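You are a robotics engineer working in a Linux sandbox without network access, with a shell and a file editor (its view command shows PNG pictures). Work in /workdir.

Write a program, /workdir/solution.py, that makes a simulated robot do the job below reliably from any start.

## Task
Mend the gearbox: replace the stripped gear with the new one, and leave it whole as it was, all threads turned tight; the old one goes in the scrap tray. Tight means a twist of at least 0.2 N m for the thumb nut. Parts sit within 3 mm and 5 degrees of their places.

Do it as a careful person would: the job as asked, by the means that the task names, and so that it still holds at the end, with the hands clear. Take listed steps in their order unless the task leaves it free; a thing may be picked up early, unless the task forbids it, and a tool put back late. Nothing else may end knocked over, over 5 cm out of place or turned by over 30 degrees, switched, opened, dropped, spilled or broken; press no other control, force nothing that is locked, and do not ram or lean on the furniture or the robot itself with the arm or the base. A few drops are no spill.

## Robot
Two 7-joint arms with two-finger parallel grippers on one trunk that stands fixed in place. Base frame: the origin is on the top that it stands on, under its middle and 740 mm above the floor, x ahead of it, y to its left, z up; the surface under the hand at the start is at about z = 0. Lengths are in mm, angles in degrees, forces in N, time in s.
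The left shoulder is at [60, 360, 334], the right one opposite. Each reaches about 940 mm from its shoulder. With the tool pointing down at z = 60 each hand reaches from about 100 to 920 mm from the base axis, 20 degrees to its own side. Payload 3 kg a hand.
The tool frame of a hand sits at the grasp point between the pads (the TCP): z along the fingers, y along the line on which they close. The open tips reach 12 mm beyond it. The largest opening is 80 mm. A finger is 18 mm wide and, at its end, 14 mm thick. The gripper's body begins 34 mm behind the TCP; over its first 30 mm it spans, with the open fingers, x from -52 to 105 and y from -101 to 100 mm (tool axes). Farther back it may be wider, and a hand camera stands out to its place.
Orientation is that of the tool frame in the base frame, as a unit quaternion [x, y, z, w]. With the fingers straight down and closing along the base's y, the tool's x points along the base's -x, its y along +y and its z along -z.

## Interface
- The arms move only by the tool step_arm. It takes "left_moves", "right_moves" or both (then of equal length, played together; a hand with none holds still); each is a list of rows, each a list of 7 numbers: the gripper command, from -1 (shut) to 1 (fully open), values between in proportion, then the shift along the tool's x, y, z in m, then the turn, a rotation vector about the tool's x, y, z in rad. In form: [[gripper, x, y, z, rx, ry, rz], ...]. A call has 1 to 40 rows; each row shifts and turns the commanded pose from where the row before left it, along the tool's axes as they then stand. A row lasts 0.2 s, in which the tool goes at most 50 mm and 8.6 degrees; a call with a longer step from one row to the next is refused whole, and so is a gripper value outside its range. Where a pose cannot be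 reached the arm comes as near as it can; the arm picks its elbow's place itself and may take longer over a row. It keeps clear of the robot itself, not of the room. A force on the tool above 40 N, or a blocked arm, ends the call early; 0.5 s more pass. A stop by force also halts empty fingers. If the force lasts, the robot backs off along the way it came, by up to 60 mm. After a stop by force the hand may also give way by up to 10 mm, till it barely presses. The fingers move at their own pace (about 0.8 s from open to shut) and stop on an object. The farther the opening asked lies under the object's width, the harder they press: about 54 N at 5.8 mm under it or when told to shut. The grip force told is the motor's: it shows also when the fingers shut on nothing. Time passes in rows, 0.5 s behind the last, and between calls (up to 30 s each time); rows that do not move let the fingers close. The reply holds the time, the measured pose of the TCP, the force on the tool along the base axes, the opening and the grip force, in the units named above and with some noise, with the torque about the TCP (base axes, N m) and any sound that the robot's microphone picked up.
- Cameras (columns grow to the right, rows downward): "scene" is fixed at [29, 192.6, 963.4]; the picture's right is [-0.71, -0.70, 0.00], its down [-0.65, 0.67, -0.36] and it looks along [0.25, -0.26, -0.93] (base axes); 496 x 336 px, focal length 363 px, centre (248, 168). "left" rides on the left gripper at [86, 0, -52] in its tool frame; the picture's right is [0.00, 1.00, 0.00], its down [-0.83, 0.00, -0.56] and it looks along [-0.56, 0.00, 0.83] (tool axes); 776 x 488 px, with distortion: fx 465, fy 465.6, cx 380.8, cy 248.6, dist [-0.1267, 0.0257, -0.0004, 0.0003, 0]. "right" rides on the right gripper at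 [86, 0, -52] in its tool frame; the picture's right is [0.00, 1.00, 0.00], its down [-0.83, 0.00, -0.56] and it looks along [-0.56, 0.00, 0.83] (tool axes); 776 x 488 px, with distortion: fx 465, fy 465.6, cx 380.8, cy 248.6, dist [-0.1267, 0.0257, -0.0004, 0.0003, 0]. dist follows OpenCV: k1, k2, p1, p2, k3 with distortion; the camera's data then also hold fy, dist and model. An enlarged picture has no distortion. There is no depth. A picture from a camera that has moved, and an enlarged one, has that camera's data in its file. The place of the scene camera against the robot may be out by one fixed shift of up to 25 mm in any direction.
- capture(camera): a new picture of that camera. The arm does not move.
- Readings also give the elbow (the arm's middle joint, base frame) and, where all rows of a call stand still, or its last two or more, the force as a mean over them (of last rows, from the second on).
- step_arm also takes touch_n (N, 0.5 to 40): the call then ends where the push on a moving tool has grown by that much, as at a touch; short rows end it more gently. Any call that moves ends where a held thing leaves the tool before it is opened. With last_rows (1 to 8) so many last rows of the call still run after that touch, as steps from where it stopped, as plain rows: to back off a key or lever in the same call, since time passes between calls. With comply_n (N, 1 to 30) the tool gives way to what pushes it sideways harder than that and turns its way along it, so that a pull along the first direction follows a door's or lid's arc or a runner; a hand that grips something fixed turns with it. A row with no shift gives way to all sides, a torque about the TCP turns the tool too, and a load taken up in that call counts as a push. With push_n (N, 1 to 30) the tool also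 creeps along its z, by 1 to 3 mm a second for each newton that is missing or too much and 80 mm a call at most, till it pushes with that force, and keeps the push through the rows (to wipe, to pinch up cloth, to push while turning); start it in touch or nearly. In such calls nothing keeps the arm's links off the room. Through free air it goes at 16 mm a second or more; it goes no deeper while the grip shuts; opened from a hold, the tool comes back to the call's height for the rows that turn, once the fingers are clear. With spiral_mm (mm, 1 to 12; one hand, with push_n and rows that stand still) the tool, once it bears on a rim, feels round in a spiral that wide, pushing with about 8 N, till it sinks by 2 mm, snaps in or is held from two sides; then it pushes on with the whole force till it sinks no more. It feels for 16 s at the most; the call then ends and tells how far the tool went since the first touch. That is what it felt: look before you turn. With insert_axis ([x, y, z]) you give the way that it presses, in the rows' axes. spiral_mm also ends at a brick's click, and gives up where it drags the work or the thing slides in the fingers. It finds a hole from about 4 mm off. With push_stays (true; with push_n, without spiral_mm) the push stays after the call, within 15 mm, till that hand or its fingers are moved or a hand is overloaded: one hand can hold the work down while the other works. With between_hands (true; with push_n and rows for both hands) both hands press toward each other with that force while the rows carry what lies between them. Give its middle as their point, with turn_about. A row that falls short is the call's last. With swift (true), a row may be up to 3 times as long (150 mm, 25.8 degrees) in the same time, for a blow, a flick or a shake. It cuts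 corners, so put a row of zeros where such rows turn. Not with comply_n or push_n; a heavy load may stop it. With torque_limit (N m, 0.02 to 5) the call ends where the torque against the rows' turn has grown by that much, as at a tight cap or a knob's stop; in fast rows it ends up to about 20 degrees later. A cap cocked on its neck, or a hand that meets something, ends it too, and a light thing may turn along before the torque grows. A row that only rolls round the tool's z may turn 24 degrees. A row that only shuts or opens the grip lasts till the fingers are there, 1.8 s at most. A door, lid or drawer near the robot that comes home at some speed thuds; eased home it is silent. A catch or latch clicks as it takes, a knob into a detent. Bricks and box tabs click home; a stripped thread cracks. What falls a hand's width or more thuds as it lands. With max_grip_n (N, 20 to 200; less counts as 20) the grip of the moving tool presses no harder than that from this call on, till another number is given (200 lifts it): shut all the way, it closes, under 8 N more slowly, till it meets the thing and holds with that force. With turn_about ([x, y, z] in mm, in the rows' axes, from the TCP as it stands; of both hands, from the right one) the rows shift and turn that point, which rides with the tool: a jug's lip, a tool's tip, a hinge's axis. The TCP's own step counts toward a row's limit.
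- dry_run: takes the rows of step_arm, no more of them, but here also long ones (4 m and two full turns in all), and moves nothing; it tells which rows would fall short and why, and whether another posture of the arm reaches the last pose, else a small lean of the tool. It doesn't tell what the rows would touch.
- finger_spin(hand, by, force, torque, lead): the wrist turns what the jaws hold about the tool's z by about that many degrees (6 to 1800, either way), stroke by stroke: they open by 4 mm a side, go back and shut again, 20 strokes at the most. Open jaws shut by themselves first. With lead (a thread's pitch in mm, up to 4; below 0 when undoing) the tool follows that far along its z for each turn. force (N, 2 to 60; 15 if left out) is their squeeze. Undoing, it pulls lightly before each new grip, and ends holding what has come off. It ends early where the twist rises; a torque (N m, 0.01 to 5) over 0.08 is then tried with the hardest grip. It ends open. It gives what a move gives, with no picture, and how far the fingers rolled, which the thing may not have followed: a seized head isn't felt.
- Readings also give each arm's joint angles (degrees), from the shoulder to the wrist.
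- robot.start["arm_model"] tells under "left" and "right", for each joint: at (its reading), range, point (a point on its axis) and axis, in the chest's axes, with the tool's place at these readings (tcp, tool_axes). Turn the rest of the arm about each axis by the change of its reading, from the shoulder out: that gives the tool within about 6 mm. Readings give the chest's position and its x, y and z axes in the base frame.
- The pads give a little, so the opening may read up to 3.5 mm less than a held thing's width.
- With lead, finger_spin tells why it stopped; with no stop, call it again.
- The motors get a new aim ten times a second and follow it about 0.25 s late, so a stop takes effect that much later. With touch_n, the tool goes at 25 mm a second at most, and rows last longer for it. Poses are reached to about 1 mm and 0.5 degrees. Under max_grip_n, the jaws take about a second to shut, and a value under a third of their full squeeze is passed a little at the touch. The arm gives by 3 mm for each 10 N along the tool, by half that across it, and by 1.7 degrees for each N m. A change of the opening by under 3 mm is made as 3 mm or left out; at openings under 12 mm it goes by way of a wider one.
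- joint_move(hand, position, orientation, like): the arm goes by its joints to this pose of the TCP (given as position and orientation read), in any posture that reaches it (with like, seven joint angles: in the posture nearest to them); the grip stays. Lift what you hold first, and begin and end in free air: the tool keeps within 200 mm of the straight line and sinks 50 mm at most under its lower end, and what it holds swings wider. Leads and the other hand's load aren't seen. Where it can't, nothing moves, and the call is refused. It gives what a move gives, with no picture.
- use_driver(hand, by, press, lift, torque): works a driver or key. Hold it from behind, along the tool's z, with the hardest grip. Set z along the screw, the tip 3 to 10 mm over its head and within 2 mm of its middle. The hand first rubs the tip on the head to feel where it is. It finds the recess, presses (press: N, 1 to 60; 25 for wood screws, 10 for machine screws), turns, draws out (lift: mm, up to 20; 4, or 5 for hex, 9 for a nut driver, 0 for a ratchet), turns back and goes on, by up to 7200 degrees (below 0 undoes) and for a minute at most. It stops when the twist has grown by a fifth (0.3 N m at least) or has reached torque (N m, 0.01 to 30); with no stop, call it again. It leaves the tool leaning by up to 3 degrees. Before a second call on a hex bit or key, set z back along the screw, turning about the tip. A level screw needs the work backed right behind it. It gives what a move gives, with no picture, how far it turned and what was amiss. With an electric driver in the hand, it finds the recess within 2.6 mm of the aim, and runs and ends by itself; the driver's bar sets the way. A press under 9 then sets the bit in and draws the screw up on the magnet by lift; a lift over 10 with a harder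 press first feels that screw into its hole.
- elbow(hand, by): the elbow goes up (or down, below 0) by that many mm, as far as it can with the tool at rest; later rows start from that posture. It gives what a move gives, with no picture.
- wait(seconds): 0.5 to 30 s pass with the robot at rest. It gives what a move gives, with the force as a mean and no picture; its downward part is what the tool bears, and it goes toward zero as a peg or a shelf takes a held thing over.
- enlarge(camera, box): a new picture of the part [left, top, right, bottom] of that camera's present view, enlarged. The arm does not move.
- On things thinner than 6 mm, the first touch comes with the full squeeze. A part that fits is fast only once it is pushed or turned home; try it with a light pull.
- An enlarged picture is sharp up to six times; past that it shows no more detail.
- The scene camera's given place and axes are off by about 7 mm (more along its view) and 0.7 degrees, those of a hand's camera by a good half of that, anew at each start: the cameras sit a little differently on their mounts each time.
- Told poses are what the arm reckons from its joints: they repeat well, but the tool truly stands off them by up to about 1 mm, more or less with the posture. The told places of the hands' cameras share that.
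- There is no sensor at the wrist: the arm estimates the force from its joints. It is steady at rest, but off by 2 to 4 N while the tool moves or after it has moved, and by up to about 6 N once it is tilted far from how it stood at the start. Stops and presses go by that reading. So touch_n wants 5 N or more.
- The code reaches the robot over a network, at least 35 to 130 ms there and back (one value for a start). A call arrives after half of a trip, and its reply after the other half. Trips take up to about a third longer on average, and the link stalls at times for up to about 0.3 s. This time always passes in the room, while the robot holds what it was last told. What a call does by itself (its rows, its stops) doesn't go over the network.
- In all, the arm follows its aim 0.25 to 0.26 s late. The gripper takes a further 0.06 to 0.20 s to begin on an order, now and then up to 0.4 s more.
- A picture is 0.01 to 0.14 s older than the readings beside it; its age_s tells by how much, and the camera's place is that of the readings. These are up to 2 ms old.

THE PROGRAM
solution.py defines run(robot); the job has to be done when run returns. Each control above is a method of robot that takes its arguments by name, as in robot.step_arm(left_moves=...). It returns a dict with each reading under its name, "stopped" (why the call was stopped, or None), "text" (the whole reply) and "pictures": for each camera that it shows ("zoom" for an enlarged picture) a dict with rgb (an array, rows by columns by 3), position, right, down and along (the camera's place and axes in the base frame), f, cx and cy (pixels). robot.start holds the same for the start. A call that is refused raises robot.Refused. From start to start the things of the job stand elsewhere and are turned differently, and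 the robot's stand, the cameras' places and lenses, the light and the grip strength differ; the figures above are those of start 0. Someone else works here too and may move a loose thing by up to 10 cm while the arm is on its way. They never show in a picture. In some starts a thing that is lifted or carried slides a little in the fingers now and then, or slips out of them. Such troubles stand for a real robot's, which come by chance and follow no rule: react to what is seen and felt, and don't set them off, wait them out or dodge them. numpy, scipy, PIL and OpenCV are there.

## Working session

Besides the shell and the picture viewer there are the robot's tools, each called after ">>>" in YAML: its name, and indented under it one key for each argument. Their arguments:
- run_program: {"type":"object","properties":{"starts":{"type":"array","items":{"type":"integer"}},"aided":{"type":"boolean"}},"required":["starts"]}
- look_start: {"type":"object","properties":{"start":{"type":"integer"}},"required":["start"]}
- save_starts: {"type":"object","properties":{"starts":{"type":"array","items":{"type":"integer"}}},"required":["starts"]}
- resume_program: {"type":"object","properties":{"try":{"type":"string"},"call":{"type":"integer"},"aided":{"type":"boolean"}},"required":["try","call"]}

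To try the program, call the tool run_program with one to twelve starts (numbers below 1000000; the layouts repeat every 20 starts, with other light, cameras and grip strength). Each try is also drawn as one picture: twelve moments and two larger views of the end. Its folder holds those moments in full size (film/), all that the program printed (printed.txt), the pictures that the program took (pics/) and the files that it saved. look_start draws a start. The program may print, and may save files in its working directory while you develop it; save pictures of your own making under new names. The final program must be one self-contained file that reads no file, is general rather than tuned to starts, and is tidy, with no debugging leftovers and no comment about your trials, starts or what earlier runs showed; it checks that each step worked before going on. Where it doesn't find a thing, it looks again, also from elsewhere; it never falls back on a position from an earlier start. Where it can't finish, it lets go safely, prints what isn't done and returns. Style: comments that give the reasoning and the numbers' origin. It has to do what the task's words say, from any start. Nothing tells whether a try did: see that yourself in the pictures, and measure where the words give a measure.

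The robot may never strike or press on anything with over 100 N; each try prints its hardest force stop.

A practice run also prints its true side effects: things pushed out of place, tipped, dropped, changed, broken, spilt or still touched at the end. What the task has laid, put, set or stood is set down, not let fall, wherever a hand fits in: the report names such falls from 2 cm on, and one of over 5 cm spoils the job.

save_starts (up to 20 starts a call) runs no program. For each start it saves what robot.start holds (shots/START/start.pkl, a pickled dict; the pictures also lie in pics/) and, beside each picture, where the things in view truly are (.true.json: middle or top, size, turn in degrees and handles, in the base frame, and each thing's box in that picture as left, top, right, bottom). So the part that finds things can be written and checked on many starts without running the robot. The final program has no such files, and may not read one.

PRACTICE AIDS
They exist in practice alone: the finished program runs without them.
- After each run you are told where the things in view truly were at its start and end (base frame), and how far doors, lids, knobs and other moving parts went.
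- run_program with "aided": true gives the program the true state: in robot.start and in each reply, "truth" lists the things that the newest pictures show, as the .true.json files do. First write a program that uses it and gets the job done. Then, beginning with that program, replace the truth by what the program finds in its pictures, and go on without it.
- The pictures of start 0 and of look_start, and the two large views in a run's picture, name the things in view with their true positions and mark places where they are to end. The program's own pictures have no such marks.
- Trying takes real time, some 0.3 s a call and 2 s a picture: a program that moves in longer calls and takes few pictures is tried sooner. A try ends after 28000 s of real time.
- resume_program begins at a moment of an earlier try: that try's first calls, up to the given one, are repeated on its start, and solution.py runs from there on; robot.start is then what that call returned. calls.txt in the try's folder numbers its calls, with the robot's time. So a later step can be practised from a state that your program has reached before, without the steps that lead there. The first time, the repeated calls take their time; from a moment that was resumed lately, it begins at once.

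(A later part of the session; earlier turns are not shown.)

View /workdir/dev/mont0.png

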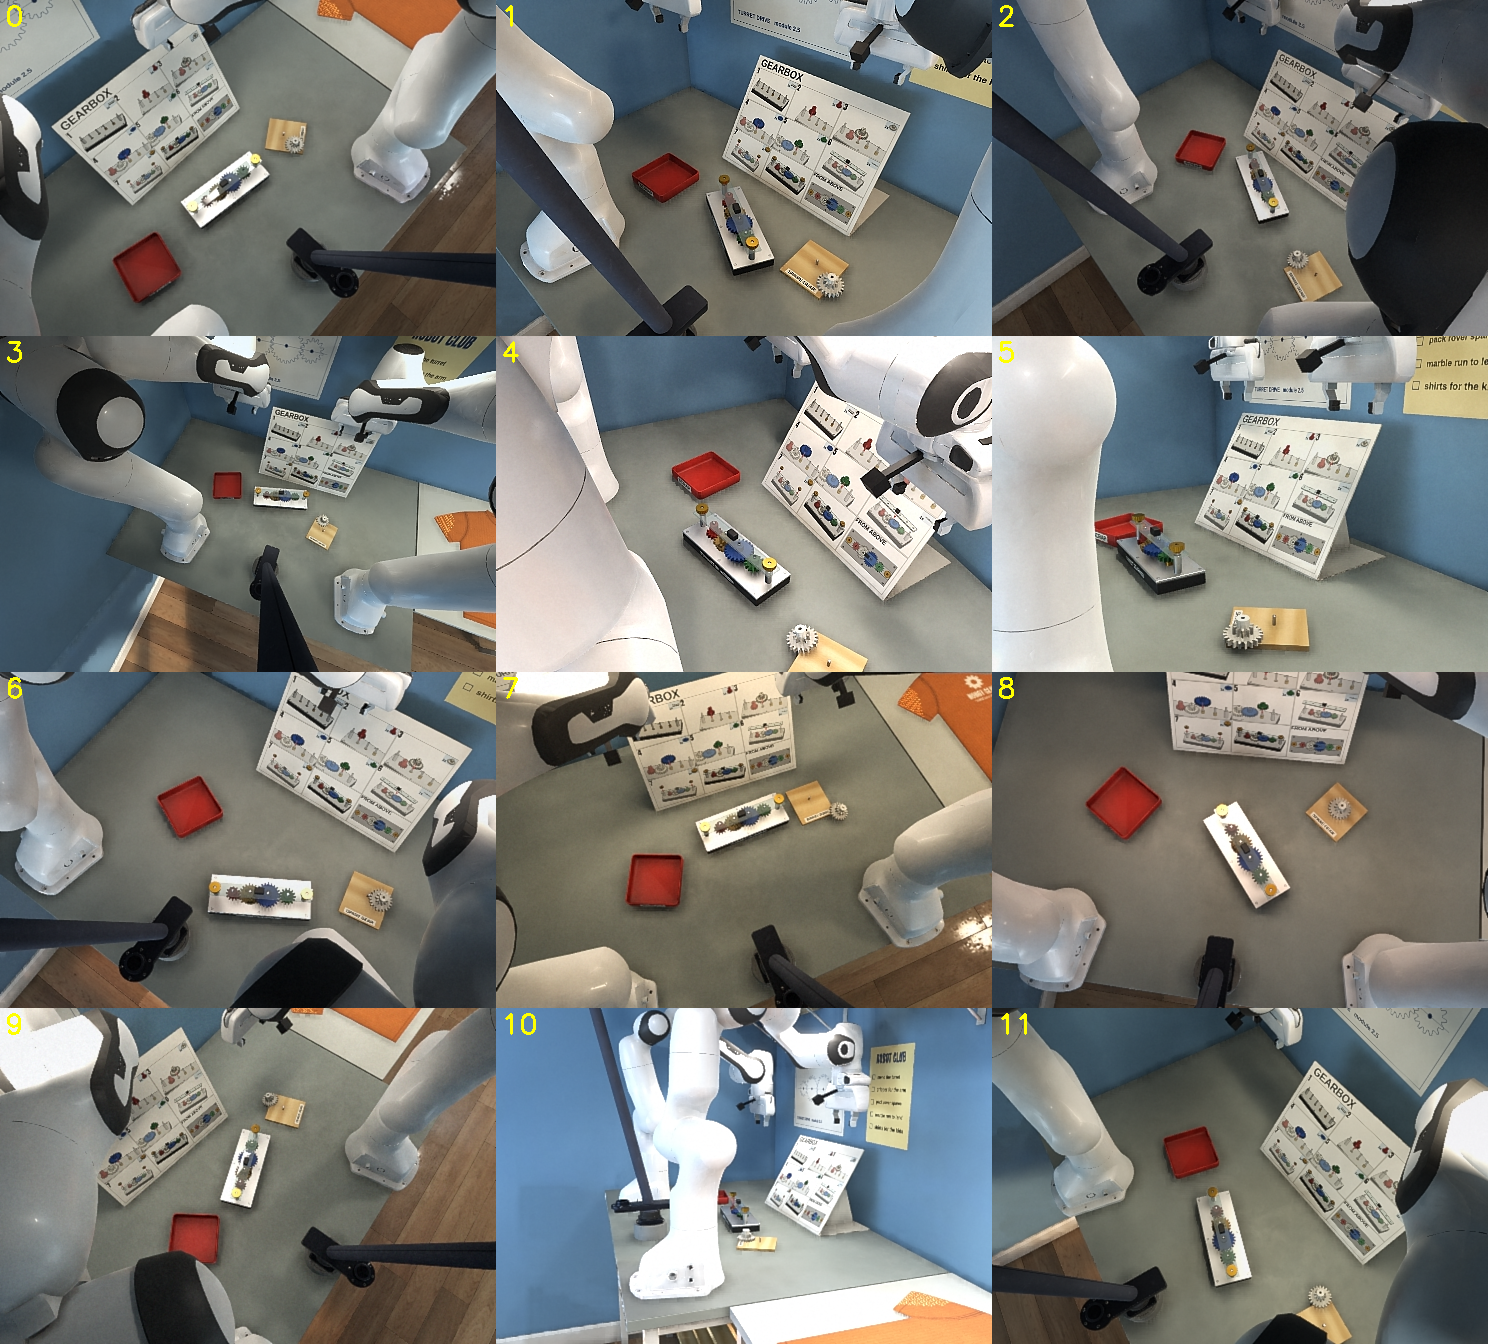

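View /workdir/dev/mont1.png

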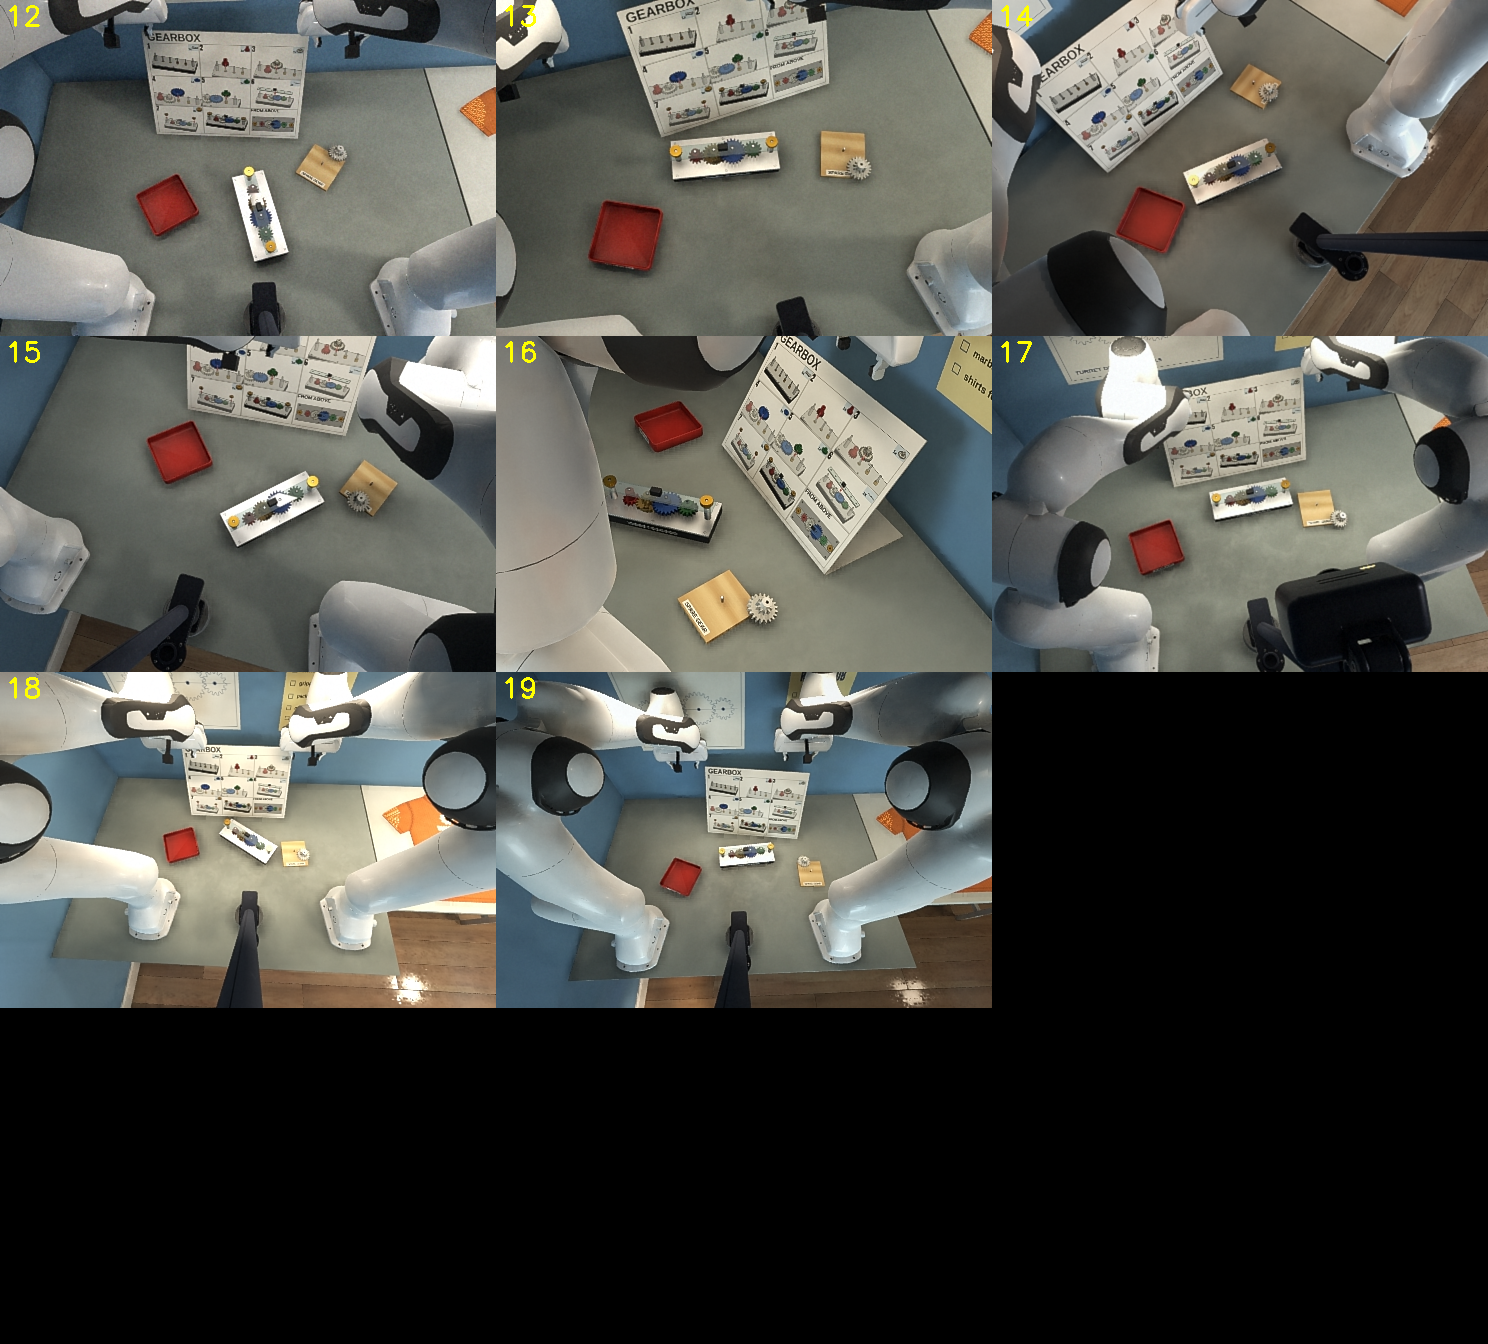

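```bash
cd /workdir; cat > dev/lib0.py <<'E'
import numpy as np, cv2, pickle, time
from scipy.spatial.transform import Rotation as Rot
def down(yaw, pitch=0.0, roll=0.0):
    return Rot.from_euler('z',yaw,degrees=True).as_matrix() @ np.diag([-1.,1,-1]) @ Rot.from_euler('yx',[pitch,roll],degrees=True).as_matrix()
class Bot:
    def __init__(s, robot):
        s.r=robot; s.last=robot.start; s.g={'left':1.0,'right':1.0}; s.n=0; s.log=[]
    def pose(s,h):
        return np.array(s.last[h+'_position'],float), Rot.from_quat(s.last[h+'_orientation']).as_matrix()
    def call(s,name,**k):
        r=getattr(s.r,name)(**k)
        if 'left_position' in r or 'right_position' in r: s.last={**s.last,**r}
        return r
    def move(s,h,p,R=None,step=40.,ang=8.,hold=0,**k):
        p0,R0=s.pose(h); p=np.array(p,float)
        if R is None: R=R0
        rv=Rot.from_matrix(R0.T@R).as_rotvec()
        n=max(1,int(np.ceil(np.linalg.norm(p-p0)/step)),int(np.ceil(np.degrees(np.linalg.norm(rv))/ang)))
        rows=[]
        for i in range(n):
            Ri=R0@Rot.from_rotvec(rv*i/n).as_matrix()
            rows.append([s.g[h],*(Ri.T@(p-p0)/n/1000),*(rv/n)])
        rows+=[[s.g[h],0,0,0,0,0,0]]*hold
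        rows=[[float(x) for x in r] for r in rows]
        for i in range(0,len(rows),40):
            r=s.call('step_arm',**{h+'_moves':rows[i:i+40]},**k)
            if r['stopped']: print('STOP',r['stopped']); break
        return r
    def grip(s,h,w,n=1,**k):
        s.g[h]=float(np.clip(w/40-1,-1,1))
        return s.call('step_arm',**{h+'_moves':[[s.g[h],0,0,0,0,0,0]]*n},**k)
    def shot(s,h,tag,box=None):
        r=s.call('capture',camera=h) if box is None else s.call('enlarge',camera=h,box=box)
        pic=list(r['pictures'].values())[0]
        cv2.imwrite(f'x_{tag}.png',pic['rgb'][:,:,::-1])
        pickle.dump({'pic':pic,'read':{k:v for k,v in s.last.items() if k not in('pictures',)}},open(f'x_{tag}.pkl','wb'))
        return r
E
cat dev/lib0.py > solution.py; cat >> solution.py <<'E'
def run(robot):
    b=Bot(robot)
    T={t['name']:t for t in robot.start['truth']} if isinstance(robot.start['truth'],list) else None
    print(robot.start['truth'])
    c=np.array([291.,16,0])
    t0=time.time()
    r=b.move('right',[300,-108,345],down(0))
    print(time.time()-t0, r.keys(), r['pictures'].keys()); print(r['text'])
    r=b.move('right',[250,16,250],down(0)); print(r['text'])
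    r=b.shot('right','a'); print(r.keys()); print(r['text']); print(time.time()-t0)
    r=b.move('right',[291,16,140],down(-7)); print(r['text'])
    b.shot('right','b')
    r=b.shot('right','bz',[200,100,588,344]); print(r['text'], {k:v for k,v in list(r['pictures'].values())[0].items() if k!='rgb'})
    r=b.move('right',[320,16,170],down(-7,30)); print(r['text'])
    b.shot('right','c')
    r=b.move('right',[270,16,170],down(-7,-30)); print(r['text'])
    b.shot('right','d')
    r=b.move('right',[330,16,200],down(0)); 
    r=b.move('right',[400,17,230],down(0,-20)); print(r['text'])
    b.shot('right','e')
    r=b.move('right',[300,-216,230],down(0)); 
    r=b.move('right',[260,-216,100],down(0)); print(r['text'])
    b.shot('right','f')
E
```

```text
(no output)
```

>>> run_program:
  starts: [0]
  aided: true

```text
start 0: the program ran to its end; ended at 17 s after 16 calls; force stops 0; side effects: none; picture: runs/003_start0/film.png
truly, at the start (base frame, mm): gearbox base middle [291.0, 16.0, 39.0], turned -97.0 degrees; red gear middle [298.0, 79.0, 44.0], turned -97.0 degrees; new gear middle [248.0, -216.0, 24.0], turned 51.0 degrees; blue gear middle [289.0, -1.0, 49.0], turned -97.0 degrees; green gear middle [284.0, -45.0, 49.0], turned -97.0 degrees; clear cover middle [291.0, 16.0, 70.0], turned -97.0 degrees; thumb nut middle [303.0, 118.0, 72.0], turned -97.0 degrees; thumb nut middle [279.0, -85.0, 72.0], turned -97.0 degrees; stripped gear middle [297.0, 39.0, 44.0], turned -97.0 degrees; scrap top [287.0, 300.0, 4.0], turned -101.0 degrees; gearbox leaflet middle [543.0, 17.0, 133.0], turned -89.0 degrees; scrap tray middle [287.0, 300.0, 14.0], turned -101.0 degrees; gear board middle [285.0, -222.0, 12.0], turned -55.0 degrees
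truly, at the end (base frame, mm): gearbox base middle [291.0, 16.0, 39.0], turned -97.0 degrees; red gear middle [298.0, 79.0, 44.0], turned -97.0 degrees; new gear middle [248.0, -216.0, 24.0], turned 51.0 degrees; blue gear middle [289.0, -1.0, 49.0], turned -97.0 degrees; green gear middle [284.0, -45.0, 49.0], turned -97.0 degrees; clear cover middle [291.0, 16.0, 70.0], turned -97.0 degrees; thumb nut middle [303.0, 118.0, 72.0], turned -97.0 degrees; thumb nut middle [279.0, -85.0, 72.0], turned -97.0 degrees; stripped gear middle [297.0, 39.0, 44.0], turned -97.0 degrees; scrap top [287.0, 300.0, 4.0], turned -101.0 degrees; gear board middle [285.0, -222.0, 12.0], turned -55.0 degrees; gearbox leaflet middle [543.0, 17.0, 133.0], turned -89.0 degrees; scrap tray middle [287.0, 300.0, 14.0], turned -101.0 degrees
4.0]
chest axes: [[1.0, 0.0, 0.0], [0.0, 1.0, 0.0], [0.0, 0.0, 1.0]]
time_s: 9.1
left_position: [490.8, 346.0, 350.6]
left_orientation: [-0.001, 1.0, 0.0, 0.0]
left_ft_force: [0.0, 0.7, 0.3]
left_wrist_torque: [0.0, -0.01, 0.08]
left_width: 80.1
left_grasp_force: 0.0
left_joint angles: [1.5, -21.0, 0.3, 138.1, 0.1, 62.9, 1.8]
left_elbow: [24.0, 359.8, 659.3]
right_position: [270.3, 16.3, 168.9]
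right_orientation: [0.059, 0.964, -0.018, 0.258]
right_ft_force: [1.0, 0.5, -0.4]
right_wrist_torque: [0.01, 0.34, 0.03]
right_width: 80.1
right_grasp_force: 0.1
right_joint angles: [25.0, -4.0, 41.3, 151.6, -52.0, 33.9, 118.1]
right_elbow: [73.0, -293.9, 653.8]
right joints allow a turn about the tool's z of: [0.0, -320.0]
chest position: [0.0, -0.0, 334.0]
chest axes: [[1.0, 0.0, 0.0], [0.0, 1.0, 0.0], [0.0, 0.0, 1.0]]
time_s: 11.9
left_position: [490.8, 345.9, 350.6]
left_orientation: [-0.001, 1.0, 0.0, 0.0]
left_ft_force: [0.1, 0.6, 0.1]
left_wrist_torque: [-0.03, -0.02, 0.1]
left_width: 80.1
left_grasp_force: 0.0
left_joint angles: [1.5, -21.0, 0.3, 138.1, 0.1, 62.9, 1.8]
left_elbow: [24.0, 359.8, 659.3]
right_position: [399.8, 16.2, 229.5]
right_orientation: [0.003, 0.985, -0.001, 0.171]
right_ft_force: [-2.1, 0.8, -0.6]
right_wrist_torque: [0.05, -0.04, -0.09]
right_width: 80.1
right_grasp_force: 0.1
right_joint angles: [22.9, -2.7, 26.9, 141.8, -27.7, 30.7, 72.9]
right_elbow: [99.1, -303.0, 652.9]
right joints allow a turn about the tool's z of: [40.0, -280.0]
chest position: [0.0, -0.0, 334.0]
chest axes: [[1.0, 0.0, 0.0], [0.0, 1.0, 0.0], [0.0, 0.0, 1.0]]
time_s: 16.4
left_position: [490.9, 346.0, 350.4]
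left_orientation: [-0.001, 1.0, 0.0, 0.0]
left_ft_force: [-0.4, 0.2, -0.6]
left_wrist_torque: [-0.01, -0.04, 0.11]
left_width: 80.1
left_grasp_force: 0.0
left_joint angles: [1.5, -21.0, 0.3, 138.1, 0.1, 62.9, 1.8]
left_elbow: [24.0, 359.8, 659.3]
right_position: [274.1, -215.1, 140.7]
right_orientation: [0.001, 1.0, -0.001, 0.001]
right_ft_force: [-0.7, 0.8, -1.4]
right_wrist_torque: [-0.03, 0.09, 0.07]
right_width: 80.1
right_grasp_force: 0.1
right_joint angles: [-22.3, -98.7, 88.6, 173.8, 89.5, 98.7, -15.9]
right_elbow: [-198.1, -165.1, 288.0]
right hand out of reach, approached as far as the arm can: row 3 (row 3: joint 2, 4 at its end (1 is at the shoulder); short by 9.0 mm and 0.0 degrees)
right joints allow a turn about the tool's z of: [130.0, -190.0]
chest position: [0.0, -0.0, 334.0]
chest axes: [[1.0, 0.0, 0.0], [0.0, 1.0, 0.0], [0.0, 0.0, 1.0]]
```

```bash
cd /workdir/runs/003_start0; ls -R . | head -80; cat calls.txt; head -c 9000 printed.txt
```

```text
.:
calls.txt
film
film.png
pics
printed.txt
solution.py
x_a.pkl
x_a.png
x_b.pkl
x_b.png
x_bz.pkl
x_bz.png
x_c.pkl
x_c.png
x_d.pkl
x_d.png
x_e.pkl
x_e.png
x_f.pkl
x_f.png

./film:
00_0s.png
01_0s.png
02_5s.png
03_5s.png
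04_5s.png
05_11s.png
06_11s.png
07_16s.png
08_16s.png
09_16s.png
10_17s.png
11_17s.png

./pics:
000_left.json
000_left.png
000_right.json
000_right.png
000_scene.json
000_scene.png
003_right.json
003_right.png
005_right.json
005_right.png
007_zoom.json
007_zoom.png
009_right.json
009_right.png
011_right.json
011_right.png
015_right.json
015_right.png
019_right.json
019_right.png
1 2.0 s step_arm
2 3.6 s step_arm
3 3.7 s capture
4 5.0 s step_arm
5 5.1 s capture
6 5.2 s enlarge
7 6.7 s step_arm
8 6.8 s capture
9 9.1 s step_arm
10 9.2 s capture
11 10.7 s step_arm
12 11.9 s step_arm
13 12.0 s capture
14 14.2 s step_arm
15 16.4 s step_arm
16 16.5 s capture
[{'name': 'gearbox base', 'centre': [291.0, 16.0, 39.0], 'size': [236.0, 90.0, 77.0], 'yaw': -97.0, 'tilt': 0, 'foot_top_z': [0.0, 77.0]}, {'name': 'red gear', 'centre': [298.0, 79.0, 44.0], 'size': [34.0, 34.0, 30.0], 'yaw': -97.0, 'tilt': 0, 'foot_top_z': [29.0, 59.0]}, {'name': 'new gear', 'centre': [248.0, -216.0, 24.0], 'size': [54.0, 54.0, 30.0], 'yaw': 51.0, 'tilt': 0, 'foot_top_z': [9.0, 39.0]}, {'name': 'blue gear', 'centre': [289.0, -1.0, 49.0], 'size': [59.0, 59.0, 20.0], 'yaw': -97.0, 'tilt': 0, 'foot_top_z': [39.0, 59.0]}, {'name': 'green gear', 'centre': [284.0, -45.0, 49.0], 'size': [39.0, 39.0, 20.0], 'yaw': -97.0, 'tilt': 0, 'foot_top_z': [39.0, 59.0]}, {'name': 'clear cover', 'centre': [291.0, 16.0, 70.0], 'size': [232.0, 30.0, 19.0], 'yaw': -97.0, 'tilt': 0, 'foot_top_z': [60.0, 79.0]}, {'name': 'thumb nut', 'centre': [303.0, 118.0, 72.0], 'size': [25.0, 24.0, 14.0], 'yaw': -97.0, 'tilt': 0, 'foot_top_z': [65.0, 79.0]}, {'name': 'thumb nut', 'centre': [279.0, -85.0, 72.0], 'size': [25.0, 24.0, 14.0], 'yaw': -97.0, 'tilt': 0, 'foot_top_z': [65.0, 79.0]}, {'name': 'stripped gear', 'centre': [297.0, 39.0, 44.0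], 'size': [54.0, 48.0, 30.0], 'yaw': -97.0, 'tilt': 0, 'foot_top_z': [29.0, 59.0]}, {'name': 'scrap', 'top': [287.0, 300.0, 4.0], 'size': [124.0, 124.0], 'yaw': -101.0}, {'name': 'gearbox leaflet', 'centre': [543.0, 17.0, 133.0], 'size': [420.0, 193.0, 265.0], 'yaw': -89.0, 'tilt': 0, 'foot_top_z': [0.0, 265.0]}, {'name': 'scrap tray', 'centre': [287.0, 300.0, 14.0], 'size': [130.0, 130.0, 28.0], 'yaw': -101.0, 'tilt': 0, 'foot_top_z': [0.0, 28.0]}, {'name': 'gear board', 'centre': [285.0, -222.0, 12.0], 'size': [100.0, 110.0, 24.0], 'yaw': -55.0, 'tilt': 0, 'foot_top_z': [0.0, 24.0]}]
0.47021007537841797 dict_keys(['stopped', 'text', 'time_s', 'left_position', 'left_orientation', 'left_ft_force', 'left_wrist_torque', 'left_width', 'left_grasp_force', 'left_joint angles', 'left_elbow', 'right_position', 'right_orientation', 'right_ft_force', 'right_wrist_torque', 'right_width', 'right_grasp_force', 'right_joint angles', 'right_elbow', "right joints allow a turn about the tool's z of", 'chest position', 'chest axes', 'truth', 'pictures']) dict_keys([])
time_s: 2.0
left_position: [490.8, 345.8, 350.6]
left_orientation: [-0.001, 1.0, 0.0, 0.0]
left_ft_force: [-0.6, -0.2, -0.1]
left_wrist_torque: [0.05, -0.07, -0.02]
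left_width: 80.1
left_grasp_force: 0.0
left_joint angles: [1.5, -21.0, 0.3, 138.1, 0.1, 62.9, 1.8]
left_elbow: [24.0, 359.8, 659.3]
right_position: [300.5, -108.2, 344.4]
right_orientation: [-0.002, 1.0, -0.001, 0.001]
right_ft_force: [-0.7, 0.8, 0.3]
right_wrist_torque: [0.09, 0.07, -0.04]
right_width: 80.1
right_grasp_force: 0.1
right_joint angles: [32.0, -37.7, 12.9, 151.3, 8.5, 65.9, 38.6]
right_elbow: [-59.9, -413.0, 633.0]
right joints allow a turn about the tool's z of: [120.0, -310.0]
chest position: [-0.1, -0.0, 334.0]
chest axes: [[1.0, -0.0001, 0.0], [0.0001, 1.0, 0.0], [0.0, 0.0, 1.0]]
time_s: 3.6
left_position: [490.8, 346.0, 350.7]
left_orientation: [-0.001, 1.0, 0.0, 0.0]
left_ft_force: [-0.4, 0.0, 0.1]
left_wrist_torque: [0.04, -0.07, -0.01]
left_width: 80.1
left_grasp_force: 0.0
left_joint angles: [1.5, -21.0, 0.3, 138.1, 0.1, 62.9, 1.8]
left_elbow: [24.0, 359.8, 659.3]
right_position: [249.9, 16.6, 250.7]
right_orientation: [0.003, 1.0, -0.002, 0.0]
right_ft_force: [-2.0, -0.7, 0.9]
right_wrist_torque: [0.23, 0.0, 0.07]
right_width: 80.1
right_grasp_force: 0.2
right_joint angles: [34.9, -17.0, 28.6, 148.0, 10.8, 47.7, 55.4]
right_elbow: [18.0, -341.0, 656.9]
right joints allow a turn about the tool's z of: [100.0, -280.0]
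chest position: [0.0, -0.0, 334.0]
chest axes: [[1.0, 0.0, 0.0], [0.0, 1.0, 0.0], [0.0, 0.0, 1.0]]
dict_keys(['stopped', 'text', 'taken', 'truth', 'pictures'])
taken
1.6870615482330322
time_s: 5.0
left_position: [490.8, 346.1, 350.6]
left_orientation: [-0.001, 1.0, 0.0, 0.0]
left_ft_force: [0.1, 0.6, 0.0]
left_wrist_torque: [0.02, -0.02, 0.07]
left_width: 80.1
left_grasp_force: 0.0
left_joint angles: [1.5, -21.0, 0.3, 138.1, 0.1, 62.9, 1.8]
left_elbow: [24.0, 359.8, 659.3]
right_position: [291.5, 17.1, 139.3]
right_orientation: [0.062, 0.998, 0.003, -0.002]
right_ft_force: [-1.4, 0.3, 0.7]
right_wrist_torque: [0.04, -0.01, 0.05]
right_width: 80.1
right_grasp_force: 0.0
right_joint angles: [28.8, 3.5, 29.1, 148.7, -2.8, 28.1, 67.5]
right_elbow: [121.1, -281.0, 645.0]
right joints allow a turn about the tool's z of: [50.0, -320.0]
chest position: [0.0, -0.0, 334.0]
chest axes: [[1.0, 0.0, -0.0001], [0.0, 1.0, 0.0], [0.0001, 0.0, 1.0]]
1.93 times; it has an f, cx and cy of its own {'position': array([205.3,  27. , 192.2]), 'right': array([0.1241, 0.9922, 0.0063]), 'down': array([ 0.8212, -0.1062,  0.5608]), 'along': array([ 0.5571, -0.0644, -0.8279]), 'f': 897.2, 'cx': 360.5, 'cy': 297.5, 'age_s': 0.041}
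time_s: 6.7
left_position: [490.8, 346.0, 350.6]
left_orientation: [-0.001, 1.0, 0.0, 0.0]
left_ft_force: [0.0, 0.8, 0.4]
left_wrist_torque: [-0.01, -0.01, 0.07]
left_width: 80.1
left_grasp_force: 0.1
left_joint angles: [1.5, -21.0, 0.3, 138.1, 0.1, 62.9, 1.8]
left_elbow: [24.0, 359.8, 659.3]
right_position: [319.5, 15.9, 171.8]
right_orientation: [0.055, 0.965, 0.018, -0.256]
right_ft_force: [-1.8, -1.4, 0.2]
right_wrist_torque: [0.11, -0.05, 0.0]
right_width: 80.1
right_grasp_force: 0.1
right_joint angles: [20.1, 9.5, 27.5, 133.0, 23.2, 58.5, 38.8]
right_elbow: [164.0, -281.0, 633.9]
right joints allow a turn about the tool's z of: [80.0, -300.0]
chest position: [0.0, -0.0, 334.0]
chest axes: [[1.0, 0.0, 0.0], [0.0, 1.0, 0.0], [0.0, 0.0, 1.0]]
time_s: 9.1
left_position: [490.8, 346.0, 350.6]
left_orientation: [-0.001, 1.0, 0.0, 0.0]
left_ft_force: [0.0, 0.7, 0.3]
left_wrist_torque: [0.0, -0.01, 0.08]
left_width: 80.1
left_grasp_force: 0.0
left_joint angles: [1.5, -21.0, 0.3, 138.1, 0.1, 62.9, 1.8]
left_elbow: [24.0, 359.8, 659.3]
right_position: [270.3, 16.3, 168.9]
right_orientation: [0.059, 0.964, -0.018, 0.258]
right_ft_force: [1.0, 0.5, -0.4]
right_wrist_torque: [0.01, 0.34, 0.03]
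right_width: 80.1
right_grasp_force: 0.1
right_joint angles: [25.0, -4.0, 41.3, 151.6, -52.0, 33.9, 118.1]
right_elbow: [73.0, -293.9, 653.8]
right joints allow a turn about the tool's z of: [0.0, -320.0]
chest position: [0.0, -0.0, 334.0]
chest axes: [[1.0, 0.0, 0.0], [0.0, 1.0, 0.0], [0.0, 0.0, 1.0]]
time_s: 11.9
left_position: [490.8, 345.9, 350.6]
left_orientation: [-0.001, 1.0, 0.0, 0.0]
left_ft_force: [0.1, 0.6, 0.1]
left_wrist_torque: [-0.03, -0.02, 0.1]
left_width: 80.1
left_grasp_force: 0.0
left_joint angles: [1.5, -21.0, 0.3, 138.1, 0.1, 62.9, 1.8]
left_elbow: [24.0, 359.8, 659.3]
right_position: [399.8, 16.2, 229.5]
right_orientation: [0.003, 0.985, -0.001, 0.171]
right_ft_force: [-2.1, 0.8, -0.6]
right_wrist_torque: [0.05, -0.04, -0.09]
right_width: 80.1
right_grasp_force: 0.1
right_joint angles: [22.9, -2.7, 26.9, 141.8, -27.7, 30.7, 72.9]
right_elbow: [99.1, -303.0, 652.9]
right joints allow a turn about the tool's z of: [40.0, -280.0]
chest position: [0.0, -0.0, 334.0]
chest axes: [[1.0, 0.0, 0.0], [0.0, 1.0, 0.0], [0.0, 0.0, 1.0]]
time_s: 16.4
left_position: [490.9, 346.0, 350.4]
left_orientation: [-0.001, 1.0, 0.0, 0.0]
left_ft_force: [-0.4, 0.2, -0.6]
left_wrist_torque: [-0.01, -0.04, 0.11]
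left_width: 80.1
left_grasp_force: 0.0
left_joint angles: [1.5, -21.0, 0.3, 138.1, 0.1, 62.9, 1.8]
left_elbow: [24.0, 359.8, 659.3]
right_position: [274.1, -215.1, 140.7]
right_orientation: [0.001, 1.0, -0.001, 0.001]
right_ft_force: [-0.7, 0.8, -1.4]
right_wrist_torque: [-0.03, 0.09, 0.07]
right_width: 80.1
right_grasp_force: 0.1
right_joint angles: [-22.3, -98.7, 88.6, 173.8, 89.5, 98.7, -15.9]
right_elbow: [-198.1, -165.1, 288.0]
right hand out of reach, approached as far as the arm can: row 3 (row 3: joint 2, 4 at its end (1 is at the shoulder); short by 9.0 mm and 0.0 degrees)
right joints allow a turn about the tool's z of: [130.0, -190.0]
chest position: [0.0, -0.0, 334.0]
chest axes: [[1.0, 0.0, 0.0], [0.0, 1.0, 0.0], [0.0, 0.0, 1.0]]
```

View /workdir/runs/003_start0/film.png

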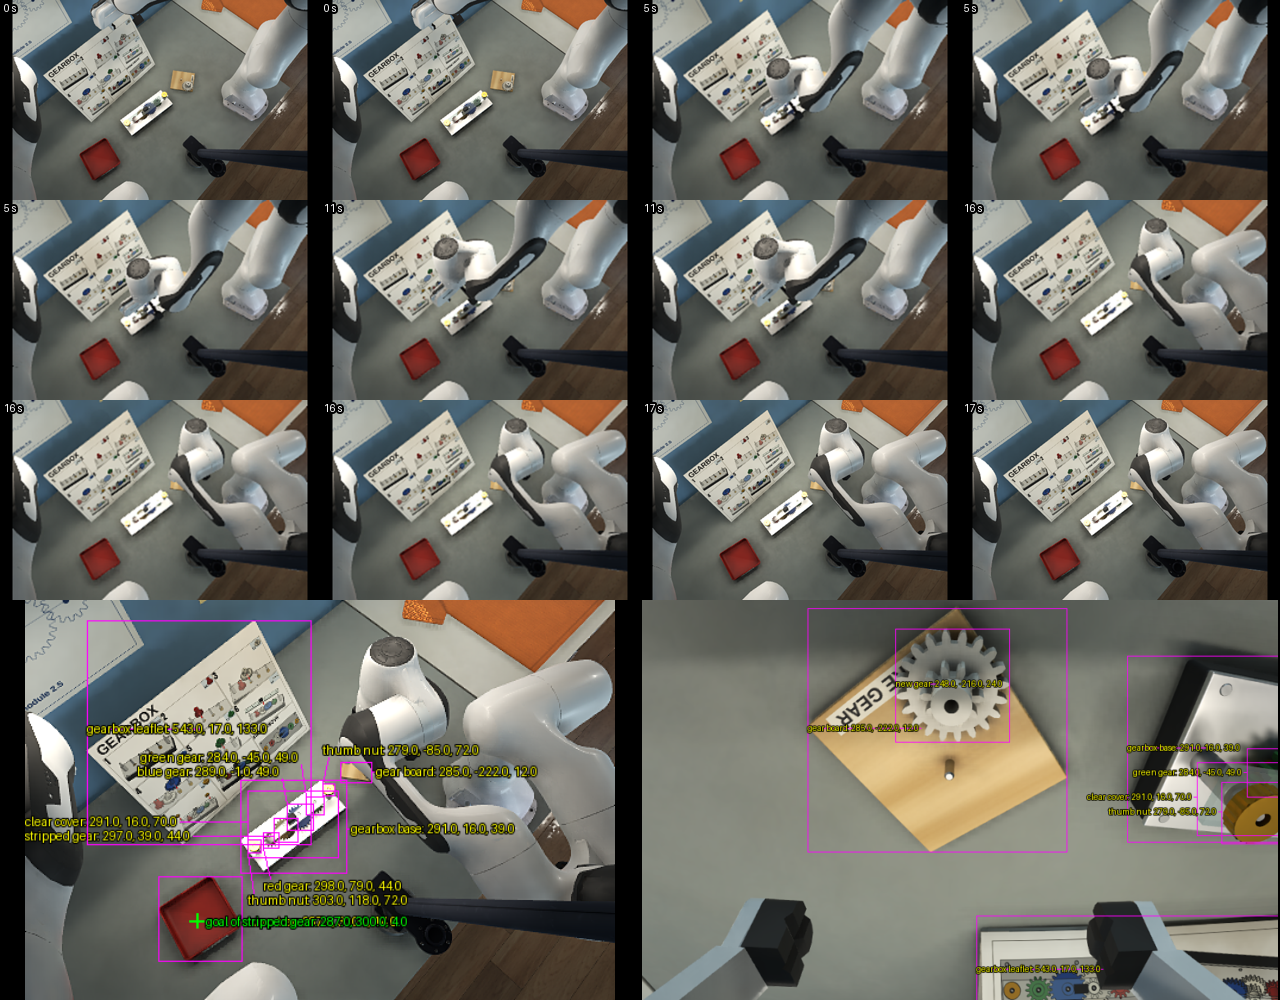

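View /workdir/runs/003_start0/x_b.png

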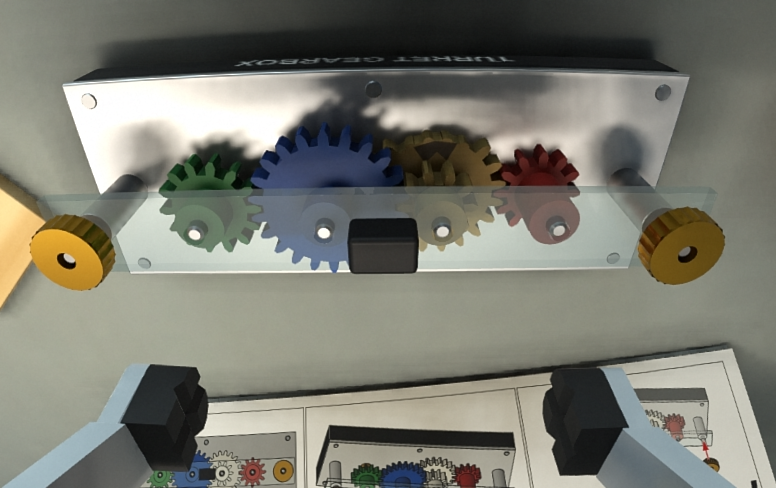

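View /workdir/runs/003_start0/x_bz.png

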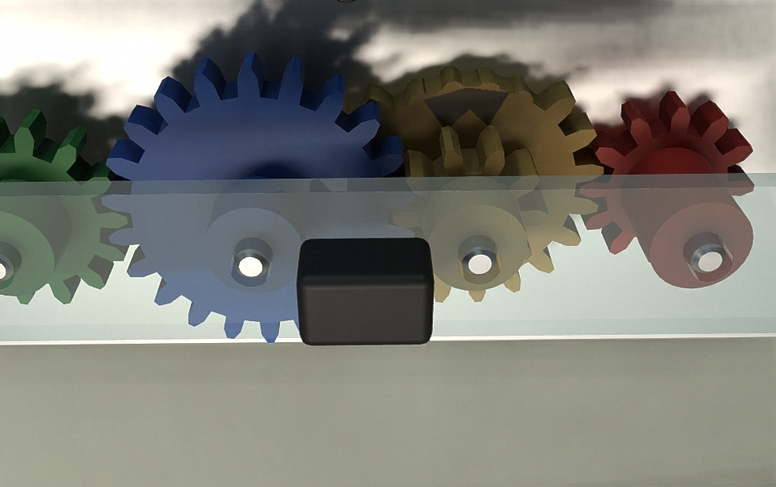

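View /workdir/runs/003_start0/x_d.png

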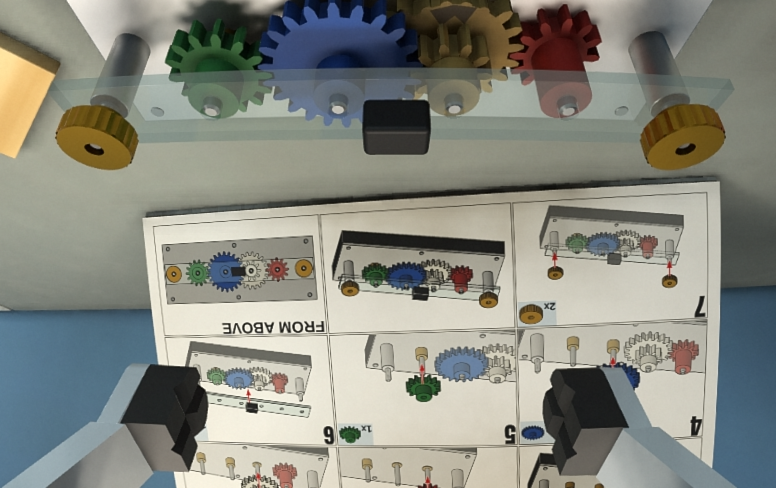

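View /workdir/runs/003_start0/x_e.png

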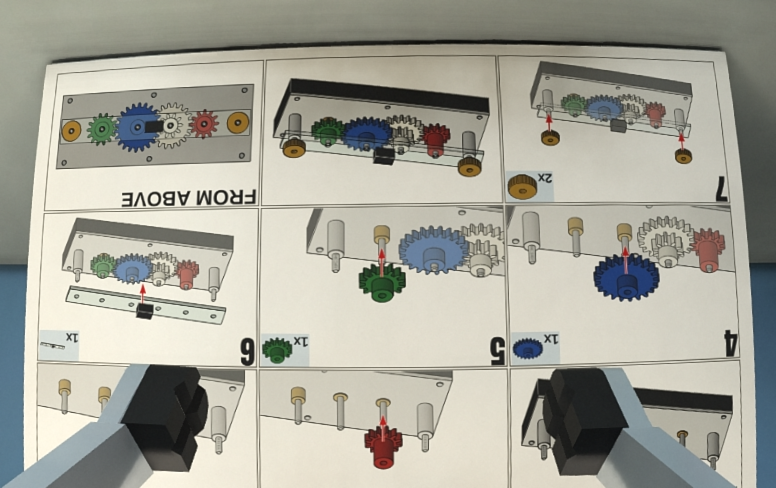

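```bash
cd /workdir; cat >> dev/lib0.py <<'E'
def brief(r,h,tag=''):
    R=Rot.from_quat(r[h+'_orientation']).as_matrix()
    yaw=np.degrees(np.arctan2(-R[0,1],R[1,1]))
    extra=[l for l in r['text'].split('\n') if not any(l.startswith(x) for x in('time_s','left_','right_','chest','left joints','right joints'))]
    print(f"{tag} t={r['time_s']} p={r[h+'_position']} yaw={yaw:.1f} z={np.round(R[:2,2],3)} F={r[h+'_ft_force']} T={r[h+'_wrist_torque']} w={r[h+'_width']} g={r[h+'_grasp_force']} j7={r[h+'_joint angles'][6]}",extra)
def truth(r,name):
    return [(t['centre'],t['yaw'],t['tilt']) for t in r['truth'] if t['name']==name]
E
cat dev/lib0.py > solution.py; cat >> solution.py <<'E'
def run(robot):
    b=Bot(robot); h='right'
    b.move(h,[330,-85,345],down(0))
    r=b.move(h,[279,-85,150],down(-7)); brief(r,h,'arr')
    for i in range(3):
        r=b.grip(h,80,2); brief(r,h,'zero')
    for i in range(4):
        r=b.call('step_arm',right_moves=[[1,0.0003,0,0,0,0,0]]); brief(r,h,'x-.3')
    for i in range(4):
        r=b.call('step_arm',right_moves=[[1,0,0.0003,0,0,0,0]]); brief(r,h,'y+.3')
    r=b.call('wait',seconds=1); brief(r,h,'wait')
    b.shot(h,'fing80',[100,330,330,488])
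    b.grip(h,40); b.shot(h,'g40')
    b.shot(h,'fing40',[230,330,530,488])
    b.grip(h,0); r=b.shot(h,'g0'); brief(b.last,h,'shut')
    b.grip(h,40)
    r=b.move(h,[279,-85,95],down(-7),step=20); brief(r,h,'pre')
    b.shot(h,'pre')
    r=b.move(h,[279,-85,79],down(-7),step=8); brief(r,h,'at')
    r=b.move(h,[279,-85,79],down(-7),step=8); brief(r,h,'at')
    b.shot(h,'at')
    r=b.grip(h,0,max_grip_n=25); brief(r,h,'grip')
    b.shot(h,'grip')
    t0=time.time()
    r=b.call('finger_spin',hand=h,by=-360,force=30,torque=0.6,lead=-1.0); brief(r,h,'spin'); print(time.time()-t0, r.keys())
    r=b.shot(h,'spin1'); print(truth(r,'thumb nut'))
    r=b.call('finger_spin',hand=h,by=-720,force=30,torque=0.6,lead=-1.0); brief(r,h,'spin')
    r=b.shot(h,'spin2'); print(truth(r,'thumb nut'))
E
```

```text
(no output)
```

>>> run_program:
  starts: [0]
  aided: true

```text
start 0: the program ran to its end; ended at 50 s after 32 calls; force stops 2, the hardest at 40 N; side effects: gb nut2 is still touched; picture: runs/004_start0/film.png
truly, at the start (base frame, mm): gearbox base middle [291.0, 16.0, 39.0], turned -97.0 degrees; red gear middle [298.0, 79.0, 44.0], turned -97.0 degrees; new gear middle [248.0, -216.0, 24.0], turned 51.0 degrees; blue gear middle [289.0, -1.0, 49.0], turned -97.0 degrees; green gear middle [284.0, -45.0, 49.0], turned -97.0 degrees; clear cover middle [291.0, 16.0, 70.0], turned -97.0 degrees; thumb nut middle [303.0, 118.0, 72.0], turned -97.0 degrees; thumb nut middle [279.0, -85.0, 72.0], turned -97.0 degrees; stripped gear middle [297.0, 39.0, 44.0], turned -97.0 degrees; scrap top [287.0, 300.0, 4.0], turned -101.0 degrees; gearbox leaflet middle [543.0, 17.0, 133.0], turned -89.0 degrees; scrap tray middle [287.0, 300.0, 14.0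], turned -101.0 degrees; gear board middle [285.0, -222.0, 12.0], turned -55.0 degrees
truly, at the end (base frame, mm): gearbox base middle [289.0, 9.0, 39.0], turned -97.0 degrees; red gear middle [297.0, 71.0, 44.0], turned -97.0 degrees; new gear middle [248.0, -216.0, 24.0], turned 51.0 degrees; blue gear middle [287.0, -8.0, 49.0], turned -97.0 degrees; green gear middle [282.0, -53.0, 49.0], turned -97.0 degrees; clear cover middle [289.0, 9.0, 70.0], turned -97.0 degrees; thumb nut middle [302.0, 110.0, 72.0], turned -97.0 degrees; thumb nut middle [277.0, -93.0, 73.0], turned -122.0 degrees; stripped gear middle [295.0, 31.0, 44.0], turned -97.0 degrees; scrap top [287.0, 300.0, 4.0], turned -101.0 degrees; gear board middle [285.0, -222.0, 12.0], turned -55.0 degrees; gearbox leaflet middle [543.0, 17.0, 133.0], turned -89.0 degrees; scrap tray middle [287.0, 300.0, 14.0], turned -101.0 degrees
0.008] F=[-0.6, -0.1, 0.1] T=[0.18, 0.13, 0.13] w=80.1 g=0.1 j7=50.5 []
y+.3 t=11.3 p=[278.0, -83.7, 150.1] yaw=-7.0 z=[-0.004  0.008] F=[-0.6, 0.1, 0.2] T=[0.15, 0.13, 0.14] w=80.1 g=0.0 j7=50.5 []
y+.3 t=12.1 p=[277.1, -83.0, 150.1] yaw=-7.0 z=[-0.004  0.008] F=[-0.5, -0.2, 0.2] T=[0.17, 0.15, 0.06] w=80.1 g=0.2 j7=50.6 []
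y+.3 t=12.9 p=[277.2, -83.1, 150.1] yaw=-7.0 z=[-0.004  0.008] F=[-0.5, -0.1, 0.3] T=[0.16, 0.15, 0.07] w=80.1 g=0.1 j7=50.6 []
wait t=14.6 p=[277.2, -83.1, 150.1] yaw=-7.0 z=[-0.004  0.008] F=[-0.4, -0.2, 0.2] T=[0.18, 0.17, 0.08] w=80.1 g=0.1 j7=50.6 []
shut t=17.8 p=[278.2, -82.1, 149.7] yaw=-7.0 z=[-0.004  0.008] F=[-0.6, -0.5, 0.2] T=[0.16, 0.08, 0.1] w=0.0 g=41.1 j7=50.7 []
pre t=20.4 p=[278.3, -85.9, 95.7] yaw=-7.0 z=[-0.004 -0.004] F=[-0.9, 0.4, 0.5] T=[0.14, 0.03, 0.1] w=39.9 g=0.0 j7=58.1 []
at t=21.7 p=[279.1, -84.5, 79.3] yaw=-7.5 z=[0.004 0.002] F=[-0.9, -0.8, 1.1] T=[0.19, 0.14, 0.24] w=39.9 g=0.1 j7=64.3 []
at t=22.5 p=[279.0, -86.3, 78.6] yaw=-6.9 z=[0.002 0.002] F=[-1.4, -0.3, 0.2] T=[0.12, 0.11, 0.19] w=39.9 g=0.1 j7=63.7 []
grip t=24.5 p=[279.4, -85.1, 78.6] yaw=-6.9 z=[-0.002 -0.004] F=[-1.3, 0.4, 0.9] T=[0.12, 0.09, 0.07] w=24.5 g=21.0 j7=63.5 []
spin t=45.6 p=[274.8, -87.6, 79.9] yaw=120.2 z=[ 0.001 -0.005] F=[-1.9, 0.0, 0.7] T=[0.16, 0.04, -0.05] w=23.4 g=28.7 j7=-58.6 ['stops so far: 1, the hardest at 40 N', 'stopped: the force on the tool passed its limit at 40 N (the readings are from after the stop); the commanded pose is now the measured one', 'fingers rolled: -293.0', 'strokes: 3']
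14.675555944442749 dict_keys(['stopped', 'text', 'time_s', 'left_position', 'left_orientation', 'left_ft_force', 'left_wrist_torque', 'left_width', 'left_grasp_force', 'left_joint angles', 'left_elbow', 'right_position', 'right_orientation', 'right_ft_force', 'right_wrist_torque', 'right_width', 'right_grasp_force', 'right_joint angles', 'right_elbow', 'chest position', 'chest axes', 'stops so far', 'fingers rolled', 'strokes', 'truth', 'pictures'])
[([302.0, 110.0, 72.0], -97.0, 0), ([278.0, -92.0, 73.0], -166.0, 0)]
spin t=50.0 p=[271.6, -91.0, 80.0] yaw=165.4 z=[ 0.004 -0.002] F=[2.0, 2.0, -1.1] T=[0.05, 0.15, 0.07] w=23.1 g=28.3 j7=-103.2 ['stops so far: 2, the hardest at 40 N', 'stopped: the force on the tool passed its limit at 40 N (the readings are from after the stop); the commanded pose is now the measured one', 'fingers rolled: -41.0', 'strokes: 1']
[([302.0, 110.0, 72.0], -97.0, 0), ([277.0, -93.0, 73.0], -122.0, 0)]
```

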